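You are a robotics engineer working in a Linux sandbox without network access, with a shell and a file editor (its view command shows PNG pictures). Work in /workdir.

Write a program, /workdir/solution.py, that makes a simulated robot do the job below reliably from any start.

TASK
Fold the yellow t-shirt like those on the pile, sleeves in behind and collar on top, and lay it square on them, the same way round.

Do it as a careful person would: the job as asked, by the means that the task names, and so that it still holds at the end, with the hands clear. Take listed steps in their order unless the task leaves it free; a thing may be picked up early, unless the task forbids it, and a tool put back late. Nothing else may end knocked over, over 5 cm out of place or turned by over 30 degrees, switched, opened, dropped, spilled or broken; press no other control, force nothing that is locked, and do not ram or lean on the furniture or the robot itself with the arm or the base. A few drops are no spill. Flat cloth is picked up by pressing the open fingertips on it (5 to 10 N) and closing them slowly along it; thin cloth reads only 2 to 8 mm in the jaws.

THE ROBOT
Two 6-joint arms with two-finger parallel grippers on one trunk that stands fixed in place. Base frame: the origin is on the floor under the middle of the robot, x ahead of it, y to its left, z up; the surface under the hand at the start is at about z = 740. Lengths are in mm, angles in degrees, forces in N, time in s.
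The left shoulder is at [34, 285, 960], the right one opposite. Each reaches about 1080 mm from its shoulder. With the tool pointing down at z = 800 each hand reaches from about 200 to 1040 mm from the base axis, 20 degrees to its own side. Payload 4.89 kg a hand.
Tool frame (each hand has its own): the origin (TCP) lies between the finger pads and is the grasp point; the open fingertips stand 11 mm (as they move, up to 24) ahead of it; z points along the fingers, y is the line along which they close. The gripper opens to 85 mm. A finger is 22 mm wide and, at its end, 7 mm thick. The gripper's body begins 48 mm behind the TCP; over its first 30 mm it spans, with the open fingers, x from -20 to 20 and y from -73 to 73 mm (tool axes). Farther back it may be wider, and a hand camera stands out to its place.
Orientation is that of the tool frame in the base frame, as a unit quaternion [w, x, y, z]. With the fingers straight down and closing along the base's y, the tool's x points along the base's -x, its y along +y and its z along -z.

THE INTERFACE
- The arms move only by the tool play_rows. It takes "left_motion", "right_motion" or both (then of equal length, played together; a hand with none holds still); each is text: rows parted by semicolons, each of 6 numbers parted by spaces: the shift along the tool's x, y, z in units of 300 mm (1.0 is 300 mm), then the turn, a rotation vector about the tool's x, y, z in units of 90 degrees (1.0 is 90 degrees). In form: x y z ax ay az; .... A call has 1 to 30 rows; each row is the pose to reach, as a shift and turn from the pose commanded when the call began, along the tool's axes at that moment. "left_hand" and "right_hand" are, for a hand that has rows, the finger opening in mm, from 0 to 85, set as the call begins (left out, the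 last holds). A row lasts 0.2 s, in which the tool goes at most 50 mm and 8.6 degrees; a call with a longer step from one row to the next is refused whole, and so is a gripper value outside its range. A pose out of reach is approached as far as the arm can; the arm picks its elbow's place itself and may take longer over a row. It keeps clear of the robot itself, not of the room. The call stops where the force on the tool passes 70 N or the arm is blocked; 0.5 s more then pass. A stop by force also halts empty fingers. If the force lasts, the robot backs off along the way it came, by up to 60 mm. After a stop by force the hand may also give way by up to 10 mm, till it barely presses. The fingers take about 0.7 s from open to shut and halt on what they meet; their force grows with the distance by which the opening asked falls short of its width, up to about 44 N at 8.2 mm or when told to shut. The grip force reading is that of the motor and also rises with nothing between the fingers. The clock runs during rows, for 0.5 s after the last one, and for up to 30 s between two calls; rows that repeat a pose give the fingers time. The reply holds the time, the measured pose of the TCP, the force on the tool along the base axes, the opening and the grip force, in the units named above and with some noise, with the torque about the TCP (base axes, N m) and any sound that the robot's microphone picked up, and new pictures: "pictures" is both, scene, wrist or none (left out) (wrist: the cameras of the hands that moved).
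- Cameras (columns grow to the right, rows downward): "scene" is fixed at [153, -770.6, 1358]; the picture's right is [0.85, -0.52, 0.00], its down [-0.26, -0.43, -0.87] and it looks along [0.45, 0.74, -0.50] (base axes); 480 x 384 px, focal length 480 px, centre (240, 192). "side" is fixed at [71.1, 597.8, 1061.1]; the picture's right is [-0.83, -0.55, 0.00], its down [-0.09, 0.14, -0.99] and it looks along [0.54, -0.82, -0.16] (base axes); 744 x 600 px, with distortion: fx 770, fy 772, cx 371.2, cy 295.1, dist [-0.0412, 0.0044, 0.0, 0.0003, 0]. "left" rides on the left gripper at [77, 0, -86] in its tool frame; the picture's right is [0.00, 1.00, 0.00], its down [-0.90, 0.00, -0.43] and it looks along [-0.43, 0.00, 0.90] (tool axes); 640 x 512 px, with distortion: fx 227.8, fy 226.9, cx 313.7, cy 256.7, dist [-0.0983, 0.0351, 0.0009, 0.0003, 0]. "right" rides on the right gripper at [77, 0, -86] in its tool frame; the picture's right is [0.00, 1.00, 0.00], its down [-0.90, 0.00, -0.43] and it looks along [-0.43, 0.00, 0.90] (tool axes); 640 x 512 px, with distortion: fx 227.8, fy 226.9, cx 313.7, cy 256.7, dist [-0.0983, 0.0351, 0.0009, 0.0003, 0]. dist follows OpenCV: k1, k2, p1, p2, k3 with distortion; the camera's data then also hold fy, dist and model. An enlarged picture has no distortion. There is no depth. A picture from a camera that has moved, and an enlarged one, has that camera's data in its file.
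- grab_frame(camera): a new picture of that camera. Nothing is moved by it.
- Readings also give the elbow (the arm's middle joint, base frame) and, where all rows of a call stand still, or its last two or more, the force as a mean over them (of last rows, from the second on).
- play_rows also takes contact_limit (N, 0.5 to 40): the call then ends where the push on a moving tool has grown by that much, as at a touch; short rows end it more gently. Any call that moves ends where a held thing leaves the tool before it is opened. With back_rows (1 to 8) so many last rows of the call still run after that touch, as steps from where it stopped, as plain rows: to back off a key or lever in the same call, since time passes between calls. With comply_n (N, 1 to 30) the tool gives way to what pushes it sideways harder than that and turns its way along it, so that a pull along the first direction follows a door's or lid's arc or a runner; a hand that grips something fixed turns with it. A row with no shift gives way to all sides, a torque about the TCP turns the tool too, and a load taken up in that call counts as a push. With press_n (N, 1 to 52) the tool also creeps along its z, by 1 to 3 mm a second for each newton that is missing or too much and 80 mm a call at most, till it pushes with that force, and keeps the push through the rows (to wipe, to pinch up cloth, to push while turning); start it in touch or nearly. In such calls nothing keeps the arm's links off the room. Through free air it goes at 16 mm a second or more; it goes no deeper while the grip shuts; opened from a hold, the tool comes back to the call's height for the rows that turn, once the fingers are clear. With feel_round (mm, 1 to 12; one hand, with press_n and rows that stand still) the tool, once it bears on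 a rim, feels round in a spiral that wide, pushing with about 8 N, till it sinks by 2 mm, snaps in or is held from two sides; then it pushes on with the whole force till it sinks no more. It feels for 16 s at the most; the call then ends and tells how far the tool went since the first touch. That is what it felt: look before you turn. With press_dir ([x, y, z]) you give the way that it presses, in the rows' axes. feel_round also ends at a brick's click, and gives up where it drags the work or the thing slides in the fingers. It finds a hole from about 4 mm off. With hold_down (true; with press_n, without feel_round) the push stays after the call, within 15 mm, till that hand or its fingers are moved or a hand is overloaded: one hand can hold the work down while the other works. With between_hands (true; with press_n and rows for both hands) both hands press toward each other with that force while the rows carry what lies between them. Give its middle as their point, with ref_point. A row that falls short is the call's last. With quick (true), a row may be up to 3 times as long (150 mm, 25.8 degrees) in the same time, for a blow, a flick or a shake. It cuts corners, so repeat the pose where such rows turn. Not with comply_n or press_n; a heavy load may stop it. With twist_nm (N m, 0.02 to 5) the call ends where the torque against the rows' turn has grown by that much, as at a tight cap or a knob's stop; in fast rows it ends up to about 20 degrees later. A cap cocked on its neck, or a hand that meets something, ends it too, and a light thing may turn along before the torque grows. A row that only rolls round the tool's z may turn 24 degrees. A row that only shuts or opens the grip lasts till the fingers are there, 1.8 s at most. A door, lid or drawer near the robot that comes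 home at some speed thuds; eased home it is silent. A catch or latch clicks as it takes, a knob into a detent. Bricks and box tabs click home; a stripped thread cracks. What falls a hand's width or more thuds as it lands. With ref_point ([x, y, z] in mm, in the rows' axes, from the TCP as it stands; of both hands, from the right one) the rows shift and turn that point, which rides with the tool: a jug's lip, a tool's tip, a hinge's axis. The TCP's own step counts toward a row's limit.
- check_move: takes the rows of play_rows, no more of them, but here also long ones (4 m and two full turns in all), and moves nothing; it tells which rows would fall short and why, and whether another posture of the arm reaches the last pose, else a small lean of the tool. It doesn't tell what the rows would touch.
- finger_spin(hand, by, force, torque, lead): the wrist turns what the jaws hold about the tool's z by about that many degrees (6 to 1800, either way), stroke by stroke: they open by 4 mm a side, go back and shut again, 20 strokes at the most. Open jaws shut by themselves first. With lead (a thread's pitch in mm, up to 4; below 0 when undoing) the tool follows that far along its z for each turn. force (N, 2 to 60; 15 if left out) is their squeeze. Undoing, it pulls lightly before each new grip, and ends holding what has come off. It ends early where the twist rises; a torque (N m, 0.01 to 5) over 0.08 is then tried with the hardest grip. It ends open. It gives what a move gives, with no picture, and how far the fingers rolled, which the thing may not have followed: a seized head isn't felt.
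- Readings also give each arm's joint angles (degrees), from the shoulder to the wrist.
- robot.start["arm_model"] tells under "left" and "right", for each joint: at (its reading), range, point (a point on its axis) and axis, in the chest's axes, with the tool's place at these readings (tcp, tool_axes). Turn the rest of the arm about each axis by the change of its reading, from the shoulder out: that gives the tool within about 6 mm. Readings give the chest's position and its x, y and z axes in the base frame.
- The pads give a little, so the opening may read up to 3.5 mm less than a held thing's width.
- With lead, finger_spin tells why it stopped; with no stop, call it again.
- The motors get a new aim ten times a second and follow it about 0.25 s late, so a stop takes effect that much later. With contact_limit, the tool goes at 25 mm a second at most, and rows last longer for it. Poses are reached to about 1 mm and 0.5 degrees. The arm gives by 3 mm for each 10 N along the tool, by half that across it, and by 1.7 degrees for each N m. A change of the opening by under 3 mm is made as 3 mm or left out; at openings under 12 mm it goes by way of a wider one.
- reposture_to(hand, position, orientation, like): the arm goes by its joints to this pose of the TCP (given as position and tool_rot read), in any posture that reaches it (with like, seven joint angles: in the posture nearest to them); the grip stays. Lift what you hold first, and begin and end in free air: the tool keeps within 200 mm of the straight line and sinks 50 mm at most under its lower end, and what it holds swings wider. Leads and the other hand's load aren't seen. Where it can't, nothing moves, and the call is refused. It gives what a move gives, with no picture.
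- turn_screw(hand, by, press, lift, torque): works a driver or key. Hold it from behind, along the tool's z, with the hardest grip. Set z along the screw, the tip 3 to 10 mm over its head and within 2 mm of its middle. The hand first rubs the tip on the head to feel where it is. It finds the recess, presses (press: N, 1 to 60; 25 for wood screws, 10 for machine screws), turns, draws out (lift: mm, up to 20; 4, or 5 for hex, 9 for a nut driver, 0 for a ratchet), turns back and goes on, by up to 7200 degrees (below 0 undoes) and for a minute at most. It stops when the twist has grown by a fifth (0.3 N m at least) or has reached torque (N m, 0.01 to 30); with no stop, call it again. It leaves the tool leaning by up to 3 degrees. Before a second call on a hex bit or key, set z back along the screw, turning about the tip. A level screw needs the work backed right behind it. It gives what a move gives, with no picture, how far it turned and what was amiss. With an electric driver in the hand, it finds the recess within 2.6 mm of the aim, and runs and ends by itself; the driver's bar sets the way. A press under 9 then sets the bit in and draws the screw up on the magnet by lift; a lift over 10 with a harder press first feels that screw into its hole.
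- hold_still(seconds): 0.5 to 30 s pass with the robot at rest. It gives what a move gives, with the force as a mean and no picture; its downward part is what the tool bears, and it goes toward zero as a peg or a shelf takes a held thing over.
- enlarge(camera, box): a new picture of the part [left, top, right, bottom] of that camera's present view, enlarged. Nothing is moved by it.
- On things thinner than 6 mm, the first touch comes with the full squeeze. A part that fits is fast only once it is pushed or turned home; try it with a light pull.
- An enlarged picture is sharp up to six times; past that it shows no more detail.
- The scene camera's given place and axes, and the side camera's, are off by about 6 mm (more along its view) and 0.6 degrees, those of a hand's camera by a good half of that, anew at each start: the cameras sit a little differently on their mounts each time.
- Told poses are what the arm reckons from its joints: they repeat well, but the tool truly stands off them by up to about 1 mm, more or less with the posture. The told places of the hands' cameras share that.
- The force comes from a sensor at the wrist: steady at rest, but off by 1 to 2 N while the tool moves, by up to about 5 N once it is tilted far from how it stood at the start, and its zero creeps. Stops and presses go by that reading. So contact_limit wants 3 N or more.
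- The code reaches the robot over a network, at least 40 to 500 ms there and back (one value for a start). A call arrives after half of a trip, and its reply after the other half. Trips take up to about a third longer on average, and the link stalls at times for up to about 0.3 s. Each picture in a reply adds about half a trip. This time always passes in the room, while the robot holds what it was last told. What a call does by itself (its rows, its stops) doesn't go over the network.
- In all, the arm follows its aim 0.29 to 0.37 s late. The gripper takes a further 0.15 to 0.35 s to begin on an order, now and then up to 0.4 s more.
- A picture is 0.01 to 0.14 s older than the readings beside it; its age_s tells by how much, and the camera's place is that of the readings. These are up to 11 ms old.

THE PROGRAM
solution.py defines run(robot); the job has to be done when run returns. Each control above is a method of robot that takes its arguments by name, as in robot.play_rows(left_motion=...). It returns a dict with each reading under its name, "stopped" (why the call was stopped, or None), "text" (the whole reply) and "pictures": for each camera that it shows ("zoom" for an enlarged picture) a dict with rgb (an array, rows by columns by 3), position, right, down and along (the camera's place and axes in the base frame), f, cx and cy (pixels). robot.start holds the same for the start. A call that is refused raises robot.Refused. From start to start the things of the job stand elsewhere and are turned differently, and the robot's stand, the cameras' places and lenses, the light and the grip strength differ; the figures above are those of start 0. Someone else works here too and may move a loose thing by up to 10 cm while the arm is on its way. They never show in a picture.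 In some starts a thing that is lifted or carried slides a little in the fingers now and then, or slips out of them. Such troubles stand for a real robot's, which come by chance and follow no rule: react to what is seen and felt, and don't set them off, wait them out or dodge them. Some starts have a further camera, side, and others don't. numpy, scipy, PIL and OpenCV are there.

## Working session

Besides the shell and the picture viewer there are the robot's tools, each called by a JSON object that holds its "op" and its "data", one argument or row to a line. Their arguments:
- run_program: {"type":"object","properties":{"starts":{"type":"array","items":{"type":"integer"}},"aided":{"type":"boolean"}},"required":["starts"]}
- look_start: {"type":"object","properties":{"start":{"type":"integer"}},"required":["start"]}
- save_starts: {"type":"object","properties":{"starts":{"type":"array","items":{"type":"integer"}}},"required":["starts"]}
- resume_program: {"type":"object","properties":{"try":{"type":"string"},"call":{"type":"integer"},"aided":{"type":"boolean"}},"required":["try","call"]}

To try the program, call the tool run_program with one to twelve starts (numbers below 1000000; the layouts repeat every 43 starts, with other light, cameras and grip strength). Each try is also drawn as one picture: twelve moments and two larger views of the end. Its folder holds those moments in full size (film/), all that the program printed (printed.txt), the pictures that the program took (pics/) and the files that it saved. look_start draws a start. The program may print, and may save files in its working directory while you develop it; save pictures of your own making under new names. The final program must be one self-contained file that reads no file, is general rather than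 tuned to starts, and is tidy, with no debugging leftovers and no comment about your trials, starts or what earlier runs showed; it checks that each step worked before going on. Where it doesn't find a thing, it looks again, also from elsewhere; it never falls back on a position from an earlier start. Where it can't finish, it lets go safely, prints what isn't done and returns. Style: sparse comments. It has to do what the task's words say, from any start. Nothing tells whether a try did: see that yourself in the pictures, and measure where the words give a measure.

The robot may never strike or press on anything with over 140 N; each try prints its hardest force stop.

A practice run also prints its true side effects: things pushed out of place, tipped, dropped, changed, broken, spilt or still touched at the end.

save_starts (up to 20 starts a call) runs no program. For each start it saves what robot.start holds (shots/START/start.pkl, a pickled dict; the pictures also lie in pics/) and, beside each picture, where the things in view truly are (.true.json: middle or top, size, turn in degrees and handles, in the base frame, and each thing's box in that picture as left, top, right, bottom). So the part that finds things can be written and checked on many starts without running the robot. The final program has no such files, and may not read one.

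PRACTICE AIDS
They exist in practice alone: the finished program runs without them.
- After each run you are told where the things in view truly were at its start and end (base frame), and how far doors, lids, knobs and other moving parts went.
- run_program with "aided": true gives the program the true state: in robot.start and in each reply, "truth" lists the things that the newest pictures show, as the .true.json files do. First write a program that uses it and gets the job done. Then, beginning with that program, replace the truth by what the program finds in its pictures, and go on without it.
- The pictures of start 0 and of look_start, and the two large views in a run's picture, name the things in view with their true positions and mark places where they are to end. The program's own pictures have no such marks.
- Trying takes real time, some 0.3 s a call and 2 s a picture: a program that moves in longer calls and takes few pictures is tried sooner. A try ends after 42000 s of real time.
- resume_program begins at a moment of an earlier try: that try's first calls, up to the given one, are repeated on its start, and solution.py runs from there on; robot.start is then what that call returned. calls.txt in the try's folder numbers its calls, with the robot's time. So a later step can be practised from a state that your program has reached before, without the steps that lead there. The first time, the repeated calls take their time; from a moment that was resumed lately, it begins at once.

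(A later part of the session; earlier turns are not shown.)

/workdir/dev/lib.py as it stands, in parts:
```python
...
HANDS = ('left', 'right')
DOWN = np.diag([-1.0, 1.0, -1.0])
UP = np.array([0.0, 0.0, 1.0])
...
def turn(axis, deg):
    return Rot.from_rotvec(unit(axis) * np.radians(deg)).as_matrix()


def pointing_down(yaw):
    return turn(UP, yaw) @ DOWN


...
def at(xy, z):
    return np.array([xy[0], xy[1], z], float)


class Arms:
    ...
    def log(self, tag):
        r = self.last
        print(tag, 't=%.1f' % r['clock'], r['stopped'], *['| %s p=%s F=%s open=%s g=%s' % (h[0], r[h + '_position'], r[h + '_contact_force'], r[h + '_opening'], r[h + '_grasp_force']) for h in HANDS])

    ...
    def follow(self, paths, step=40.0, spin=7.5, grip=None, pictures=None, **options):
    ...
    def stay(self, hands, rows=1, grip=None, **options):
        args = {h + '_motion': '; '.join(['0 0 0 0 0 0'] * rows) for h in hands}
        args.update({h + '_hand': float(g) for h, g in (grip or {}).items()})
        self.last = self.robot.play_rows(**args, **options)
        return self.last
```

View /tmp/o.png

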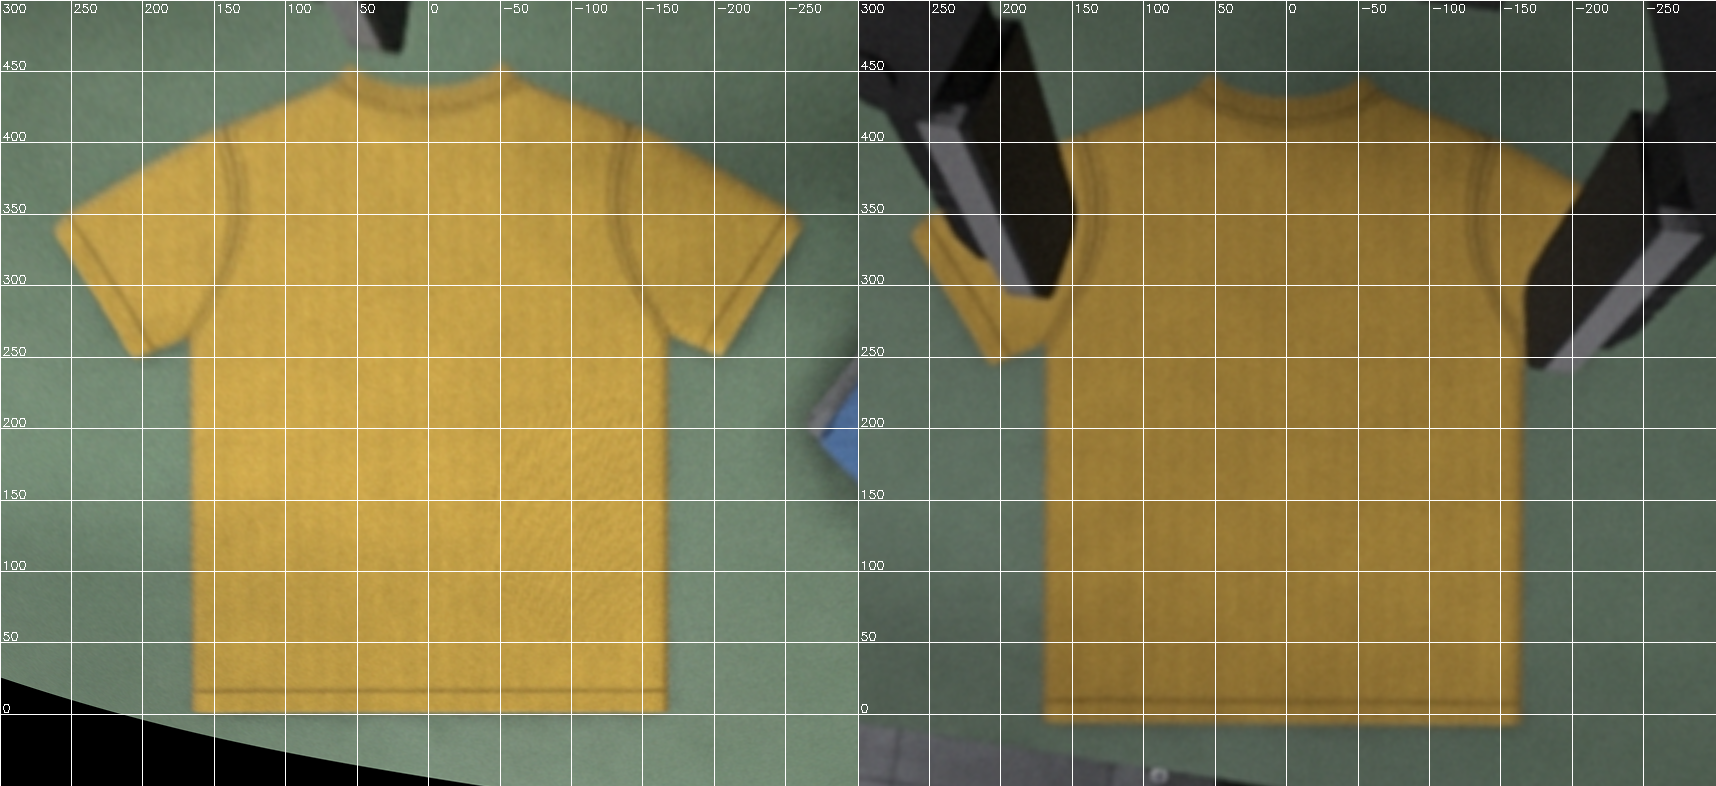

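```bash
cd /workdir/dev && cat > e2.py <<'E'

import time
TABLE = 740.0
TIP = 24.0
def truth(A):
    return {t['name']: t for t in A.last['truth']}
class Frame:
    def __init__(self, o, yaw):
        self.o = np.asarray(o, float); self.yaw = yaw
        self.u = np.array([np.cos(np.radians(yaw)), np.sin(np.radians(yaw))]); self.v = np.array([-self.u[1], self.u[0]])
    def __call__(self, a, b):
        return self.o + a * self.u + b * self.v
    def local(self, p):
        d = np.asarray(p)[..., :2] - self.o
        return np.stack([d @ self.u, d @ self.v], -1)
def rigid(model, seen):
    model, seen = np.array(model, float), np.array(seen, float)[:, :2]
    a, b = model - model.mean(0), seen - seen.mean(0)
    yaw = np.degrees(np.arctan2((a[:, 0] * b[:, 1] - a[:, 1] * b[:, 0]).sum(), (a * b).sum()))
    F = Frame([0, 0], yaw)
    return Frame(seen.mean(0) - F(*model.mean(0)), yaw)
def frame_from_truth(A, sides):
    sh = truth(A)['yellow t-shirt']; c = sh['own_corners']
    m, s = [(434, 0)], [sh['neck']]
    if -1 in sides: m += [(0, -166), (346, -252.5)]; s += [c[0], c[3]]
    if 1 in sides: m += [(0, 166), (346, 252.5)]; s += [c[1], c[2]]
    F = rigid(m, s)
    print('frame', F.o, F.yaw, 'corners', np.round(F.local(np.array(c))).tolist(), [q[2] for q in c], 'top', sh['top_z'])
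    return F
def overview(A, F, hand, z=1100):
    other = 'left' if hand == 'right' else 'right'
    so = 1 if other == 'left' else -1
    A.follow({hand: [(at(F(230, 0), z), turn([0, 1, 0], 10) @ DOWN)], other: [(at(F(230, so * 330), 1000), DOWN)]}, step=48, spin=8.3, pictures='both')
def side_fold(A, F, s, gap=32, bite=26, k=0.8, crease=97, tilt=0):
    far, near = ('left', 'right') if s > 0 else ('right', 'left')
    n = np.array([-0.535, 0.845])
    spots = {near: (np.array([28.0, 166.0]), np.array([0.0, 1.0]), 0.0), far: (np.array([308.0, 241.0]), n, 32.3)}
    P = {h: e - (bite - gap / 2) * nn for h, (e, nn, a) in spots.items()}
    R = {h: pointing_down(F.yaw + s * spots[h][2]) for h in spots}
    W = {h: F(P[h][0], s * P[h][1]) for h in spots}
    A.follow({h: [(at(W[h], 830), R[h]), (at(W[h], 769), R[h])] for h in spots}, step=48, spin=8.3, grip={h: gap for h in spots}); A.log('above')
    A.stay(HANDS, 5, press_n=7); A.log('press')
    A.stay(HANDS, 4, grip={h: 0 for h in spots}, press_n=7, pictures='wrist'); A.log('shut')
    shift = gap / 2 - 2
    paths = {h: [] for h in spots}
    for th in np.linspace(0, 180, 13)[1:]:
        for h, (e, nn, a) in spots.items():
            m = e - bite * nn
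            r = m[1] - crease
            uu = P[h][0] + (m[0] - P[h][0]) * th / 180
            vv = crease + shift + r * np.cos(np.radians(th))
            zz = TABLE + 2 + k * r * np.sin(np.radians(th)) + 10 * th / 180
            Rt = turn(at(F.u, 0), -s * tilt * th / 180) @ pointing_down(F.yaw + s * a * np.cos(np.radians(th)))
            paths[h].append((at(F(uu, s * vv), zz) - TIP * Rt[:, 2], Rt))
    A.follow({h: p[:6] for h, p in paths.items()}, step=25, pictures='both'); A.log('half')
    A.robot.grab_frame(camera='side')
    A.follow({h: p[6:] for h, p in paths.items()}, step=25, pictures='both'); A.log('laid')
    A.robot.grab_frame(camera='side')
    A.follow({h: [(p[-1][0] + [0, 0, 4], p[-1][1])] for h, p in paths.items()}, step=2, grip={h: 45 for h in spots}); A.log('open')
    A.follow({h: [(p[-1][0] + at(-s * 15 * F.v, 60), p[-1][1])] for h, p in paths.items()}, step=20); A.log('up')
def run(robot):
    t0 = time.time()
    A = Arms(robot)
    F = frame_from_truth(A, (1, -1))
    side_fold(A, F, -1)
    overview(A, F, 'left'); print('real', time.time() - t0)
    F = frame_from_truth(A, (1,))
    side_fold(A, F, 1)
    overview(A, F, 'right'); print('real', time.time() - t0)
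    print(truth(A))
    robot.grab_frame(camera='side')
E
cat lib.py e2.py > ../solution.py
```

```text
(no output)
```

{"op": "run_program", "data": {
  "starts": [1,4,11],
  "aided": true
}}

```text
start 1: the program ran to its end; ended at 36 s after 21 calls; force stops 0; side effects: none; picture: runs/004_start1/film.png
truly, at the start (base frame, mm): yellow t-shirt middle [561.0, 61.0, 742.0], its own corners (two of the hem, then the upper outer ends) [[353.0, -134.0, 742.0], [309.0, 196.0, 742.0], [642.0, 326.0, 743.0], [707.0, -174.0, 743.0]], the middle of its top edge [762.0, 88.0, 742.0], 100% lying open; folded blue t-shirt middle [548.0, -412.0, 771.0], turned -105.0 degrees; folded grey t-shirt middle [557.0, -413.0, 750.0], turned -108.0 degrees
truly, at the end (base frame, mm): yellow t-shirt middle [553.0, 59.0, 748.0], its own corners (two of the hem, then the upper outer ends) [[333.0, -5.0, 757.0], [323.0, 67.0, 755.0], [677.0, 30.0, 763.0], [656.0, 112.0, 754.0]], the middle of its top edge [750.0, 93.0, 742.0], 53% lying open
.0 g=0.1 | r p=[672.7, -158.7, 769.1] F=[0.1, -0.5, -0.5] open=32.3 g=0.0
press t=5.2 None | l p=[379.4, -120.0, 765.1] F=[-1.3, -0.1, 7.1] open=32.3 g=0.8 | r p=[672.7, -158.1, 765.4] F=[-0.3, -0.2, 7.9] open=32.8 g=0.5
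shut t=7.4 None | l p=[379.8, -119.9, 766.2] F=[0.7, 0.0, 6.9] open=3.5 g=31.9 | r p=[672.7, -157.9, 766.5] F=[1.5, 0.2, 7.9] open=1.9 g=31.8
half t=9.6 None | l p=[373.0, -74.9, 802.7] F=[0.1, -0.4, 0.2] open=3.5 g=32.0 | r p=[660.3, -37.4, 864.6] F=[1.1, -0.4, -0.8] open=1.6 g=32.4
laid t=11.9 None | l p=[368.3, -32.5, 776.0] F=[-0.5, -0.3, 0.9] open=3.5 g=31.7 | r p=[649.6, 84.4, 775.9] F=[0.7, -0.1, 0.3] open=1.6 g=31.8
open t=14.1 None | l p=[367.8, -33.1, 779.9] F=[-0.3, -0.1, -0.2] open=44.8 g=0.1 | r p=[649.3, 83.6, 780.1] F=[0.9, -0.3, -0.5] open=45.1 g=0.0
up t=15.4 None | l p=[365.8, -17.2, 835.3] F=[-0.2, 0.0, -0.2] open=44.8 g=0.0 | r p=[647.1, 98.8, 835.4] F=[1.1, -0.7, -0.9] open=45.1 g=0.1
real 220.20983839035034
frame [327.89423631  15.30909347] 7.208959043758558 corners [[6.0, -35.0], [-0.0, 165.0], [348.0, 253.0], [343.0, 36.0]] [757.0, 742.0, 742.0, 759.0] top 772.0
above t=21.3 None | l p=[608.0, 285.9, 769.3] F=[-0.2, -0.6, 0.2] open=32.0 g=0.1 | r p=[336.8, 173.0, 766.7] F=[1.8, -0.1, -0.9] open=32.0 g=0.0
press t=23.1 None | l p=[608.3, 284.8, 764.9] F=[-1.4, -0.7, 7.0] open=32.3 g=0.2 | r p=[337.4, 172.6, 765.6] F=[-0.4, -0.1, 7.3] open=32.3 g=0.7
shut t=25.2 None | l p=[608.7, 285.1, 766.1] F=[1.3, -0.5, 7.4] open=2.4 g=31.5 | r p=[338.1, 172.6, 766.6] F=[1.0, -0.7, 7.4] open=2.4 g=31.6
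half t=27.6 None | l p=[628.1, 165.5, 866.0] F=[-0.6, -0.2, 0.1] open=2.4 g=31.7 | r p=[340.9, 128.8, 802.8] F=[0.8, 0.1, 0.4] open=2.4 g=32.1
laid t=29.9 None | l p=[648.5, 44.9, 775.7] F=[-0.3, -0.5, 1.3] open=2.4 g=31.7 | r p=[346.5, 86.5, 776.1] F=[1.7, 0.2, 0.6] open=2.4 g=32.0
open t=32.0 None | l p=[648.1, 45.3, 780.2] F=[-0.6, -0.1, 0.2] open=45.1 g=0.0 | r p=[347.4, 86.1, 780.0] F=[1.1, 0.0, -1.0] open=44.8 g=0.0
up t=33.4 None | l p=[650.6, 29.9, 835.7] F=[0.1, -0.5, -0.1] open=45.1 g=0.1 | r p=[348.8, 71.5, 835.7] F=[0.8, -0.2, -1.0] open=44.8 g=0.1
real 347.22323417663574
{'yellow t-shirt': {'name': 'yellow t-shirt', 'centre': [553.0, 59.0, 748.0], 'corners': [[313.0, 122.0, 743.0], [339.0, -62.0, 750.0], [761.0, 11.0, 744.0], [740.0, 164.0, 744.0]], 'top_z': 788.0, 'own_corners': [[333.0, -5.0, 757.0], [323.0, 67.0, 755.0], [677.0, 30.0, 763.0], [656.0, 112.0, 754.0]], 'lies_open': 0.53, 'neck': [750.0, 93.0, 742.0]}}

start 4: the program ran to its end; ended at 41 s after 21 calls; force stops 0; side effects: none; picture: runs/004_start4/film.png
truly, at the start (base frame, mm): yellow t-shirt middle [546.0, -40.0, 742.0], its own corners (two of the hem, then the upper outer ends) [[333.0, -230.0, 742.0], [298.0, 101.0, 742.0], [633.0, 223.0, 743.0], [687.0, -279.0, 743.0]], the middle of its top edge [747.0, -18.0, 742.0], 100% lying open; folded blue t-shirt middle [404.0, -566.0, 771.0], turned -97.0 degrees; folded grey t-shirt middle [414.0, -569.0, 750.0], turned -99.0 degrees
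truly, at the end (base frame, mm): yellow t-shirt middle [536.0, -63.0, 746.0], its own corners (two of the hem, then the upper outer ends) [[322.0, -104.0, 755.0], [306.0, -28.0, 756.0], [641.0, -104.0, 755.0], [620.0, -236.0, 751.0]], the middle of its top edge [736.0, -17.0, 742.0], 63% lying open
2.1, -262.6, 769.0] F=[0.1, -0.3, 0.1] open=32.4 g=0.1
press t=5.2 None | l p=[359.5, -216.8, 765.7] F=[0.6, -0.3, 6.4] open=31.6 g=0.6 | r p=[651.9, -262.4, 765.2] F=[-0.9, -0.3, 7.4] open=32.8 g=0.8
shut t=7.5 None | l p=[359.5, -217.0, 766.4] F=[0.8, -0.5, 6.4] open=3.1 g=44.8 | r p=[653.1, -262.0, 766.3] F=[-0.3, 1.4, 7.1] open=2.0 g=44.9
half t=10.2 None | l p=[355.3, -171.3, 802.3] F=[0.5, -0.5, 0.0] open=3.1 g=44.7 | r p=[641.7, -141.3, 865.1] F=[0.0, -0.6, -0.2] open=2.0 g=45.1
laid t=13.2 None | l p=[351.0, -129.6, 776.2] F=[0.0, -0.1, 1.1] open=3.1 g=45.1 | r p=[635.4, -19.5, 776.1] F=[-0.1, -0.4, 0.6] open=1.6 g=44.4
open t=15.8 None | l p=[350.8, -129.5, 778.9] F=[0.0, 0.1, -0.4] open=44.9 g=0.0 | r p=[634.2, -19.9, 780.3] F=[-0.2, -0.2, 0.3] open=44.9 g=0.1
up t=17.3 None | l p=[348.9, -113.8, 836.4] F=[-0.3, -0.4, -0.1] open=44.9 g=0.0 | r p=[633.0, -4.7, 835.5] F=[0.1, -0.1, -0.5] open=44.9 g=0.1
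real 273.42092084884644
frame [311.59356406 -80.30500316] 5.857299988280351 corners [[12.0, -38.0], [0.0, 165.0], [347.0, 253.0], [287.0, -200.0]] [756.0, 742.0, 742.0, 751.0] top 768.0
above t=23.8 None | l p=[599.9, 182.3, 770.0] F=[0.0, 0.0, 0.2] open=31.6 g=0.0 | r p=[322.8, 76.3, 768.0] F=[0.3, -0.1, 1.0] open=32.0 g=0.1
press t=25.7 None | l p=[599.9, 182.6, 765.4] F=[-0.5, 0.0, 7.6] open=32.0 g=0.0 | r p=[322.6, 76.6, 765.3] F=[-0.9, -0.3, 7.7] open=32.0 g=1.0
shut t=28.1 None | l p=[601.2, 181.8, 766.2] F=[-0.3, -1.4, 6.8] open=2.3 g=44.5 | r p=[323.2, 76.5, 766.3] F=[-0.6, -2.0, 8.3] open=3.1 g=44.4
half t=30.8 None | l p=[615.3, 63.1, 866.0] F=[-0.1, 0.2, -0.1] open=2.3 g=44.6 | r p=[328.0, 32.1, 802.8] F=[0.0, 0.3, -0.3] open=3.1 g=44.9
laid t=33.7 None | l p=[632.5, -58.6, 776.5] F=[0.0, 0.0, 0.9] open=2.3 g=45.0 | r p=[332.3, -9.0, 775.7] F=[-0.3, 0.4, 0.2] open=3.1 g=44.7
open t=36.5 None | l p=[632.9, -58.6, 779.6] F=[-0.3, 0.1, -0.1] open=45.2 g=0.0 | r p=[332.2, -10.5, 779.6] F=[-0.6, -0.1, -0.6] open=45.2 g=0.0
up t=38.0 None | l p=[634.5, -73.1, 835.3] F=[-0.2, 0.1, -0.7] open=45.2 g=0.1 | r p=[334.6, -24.4, 835.9] F=[-0.1, 0.0, -0.5] open=45.2 g=0.1
real 459.09855222702026
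{'yellow t-shirt': {'name': 'yellow t-shirt', 'centre': [536.0, -63.0, 746.0], 'corners': [[301.0, 27.0, 746.0], [320.0, -161.0, 745.0], [710.0, -154.0, 749.0], [728.0, 54.0, 747.0]], 'top_z': 767.0, 'own_corners': [[322.0, -104.0, 755.0], [306.0, -28.0, 756.0], [641.0, -104.0, 755.0], [620.0, -236.0, 751.0]], 'lies_open': 0.63, 'neck': [736.0, -17.0, 742.0]}}

start 11: the program ran to its end; ended at 41 s after 21 calls; force stops 0; side effects: none; picture: runs/004_start11/film.png
truly, at the start (base frame, mm): yellow t-shirt middle [522.0, -49.0, 742.0], its own corners (two of the hem, then the upper outer ends) [[261.0, -165.0, 742.0], [328.0, 161.0, 742.0], [685.0, 175.0, 743.0], [580.0, -318.0, 741.0]], the middle of its top edge [720.0, -90.0, 742.0], 100% lying open; folded blue t-shirt middle [524.0, -505.0, 771.0], turned -108.0 degrees; folded grey t-shirt middle [534.0, -505.0, 750.0], turned -110.0 degrees
truly, at the end (base frame, mm): yellow t-shirt middle [515.0, -48.0, 748.0], its own corners (two of the hem, then the upper outer ends) [[286.0, -37.0, 757.0], [302.0, 29.0, 756.0], [621.0, -108.0, 769.0], [628.0, -31.0, 750.0]], the middle of its top edge [713.0, -84.0, 742.0], 53% lying open
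4.2, -292.4, 768.8] F=[-0.2, 0.2, 0.9] open=31.6 g=0.1
press t=5.0 None | l p=[289.7, -160.4, 765.3] F=[-0.7, 0.5, 7.2] open=31.9 g=0.7 | r p=[554.0, -292.5, 764.9] F=[-0.6, -0.1, 7.9] open=31.9 g=0.8
shut t=7.5 None | l p=[289.8, -159.9, 766.2] F=[-1.4, 1.2, 6.8] open=3.1 g=42.6 | r p=[555.1, -292.0, 765.8] F=[0.9, 0.6, 7.0] open=1.7 g=42.2
half t=10.2 None | l p=[298.9, -115.2, 802.1] F=[-0.7, -0.7, -0.6] open=3.1 g=42.9 | r p=[582.3, -175.6, 865.8] F=[-0.1, -0.6, 0.1] open=1.7 g=43.1
laid t=13.2 None | l p=[308.0, -74.5, 776.0] F=[-0.4, -0.1, 1.1] open=3.1 g=42.3 | r p=[611.3, -55.4, 776.6] F=[-0.4, -0.1, 0.8] open=1.7 g=42.6
open t=15.4 None | l p=[307.8, -73.4, 779.2] F=[-1.1, -0.5, -0.9] open=44.8 g=0.1 | r p=[611.7, -56.4, 779.5] F=[-0.2, -0.1, 0.3] open=44.8 g=0.0
up t=16.8 None | l p=[311.8, -58.7, 836.8] F=[-0.9, -1.1, -1.2] open=44.8 g=0.0 | r p=[615.3, -43.1, 836.0] F=[-0.5, -0.1, -0.4] open=44.8 g=0.0
real 247.68005800247192
frame [288.43024622 -15.68845225] -11.940555766190458 corners [[5.0, -35.0], [0.0, 165.0], [347.0, 253.0], [343.0, 34.0]] [757.0, 742.0, 742.0, 750.0] top 780.0
above t=23.3 None | l p=[643.2, 147.9, 769.4] F=[-0.5, -0.6, -0.2] open=31.9 g=0.1 | r p=[348.0, 129.8, 768.1] F=[0.2, 0.0, 0.3] open=31.6 g=0.0
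press t=25.2 None | l p=[644.0, 147.0, 765.0] F=[-2.1, -0.8, 7.0] open=31.9 g=0.7 | r p=[348.0, 130.0, 765.1] F=[-0.9, -0.9, 7.8] open=31.9 g=1.2
shut t=27.7 None | l p=[644.1, 147.0, 766.1] F=[-0.5, -1.9, 6.6] open=2.0 g=42.7 | r p=[348.2, 130.0, 766.1] F=[0.4, -0.5, 7.2] open=2.8 g=42.8
half t=30.4 None | l p=[621.9, 28.2, 865.7] F=[-0.6, -0.3, 0.3] open=2.0 g=42.6 | r p=[338.8, 86.6, 803.0] F=[0.1, 0.5, 0.1] open=2.8 g=42.9
laid t=33.4 None | l p=[601.4, -93.4, 776.9] F=[-1.1, -0.8, 1.5] open=2.0 g=42.4 | r p=[329.9, 45.0, 776.1] F=[0.1, 0.3, 1.0] open=2.8 g=42.5
open t=36.0 None | l p=[601.6, -93.3, 779.2] F=[-0.9, -0.3, 0.5] open=45.1 g=0.1 | r p=[329.7, 44.7, 780.2] F=[-0.3, 0.2, 0.0] open=45.6 g=0.1
up t=37.5 None | l p=[597.5, -107.7, 836.3] F=[-0.5, -0.3, -0.5] open=45.1 g=0.1 | r p=[326.5, 30.1, 834.8] F=[-0.2, 0.0, -0.5] open=45.6 g=0.0
real 462.7581470012665
{'yellow t-shirt': {'name': 'yellow t-shirt', 'centre': [515.0, -48.0, 748.0], 'corners': [[272.0, -92.0, 749.0], [695.0, -164.0, 743.0], [724.0, -6.0, 750.0], [308.0, 88.0, 749.0]], 'top_z': 780.0, 'own_corners': [[286.0, -37.0, 757.0], [302.0, 29.0, 756.0], [621.0, -108.0, 769.0], [628.0, -31.0, 750.0]], 'lies_open': 0.53, 'neck': [713.0, -84.0, 742.0]}}
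```

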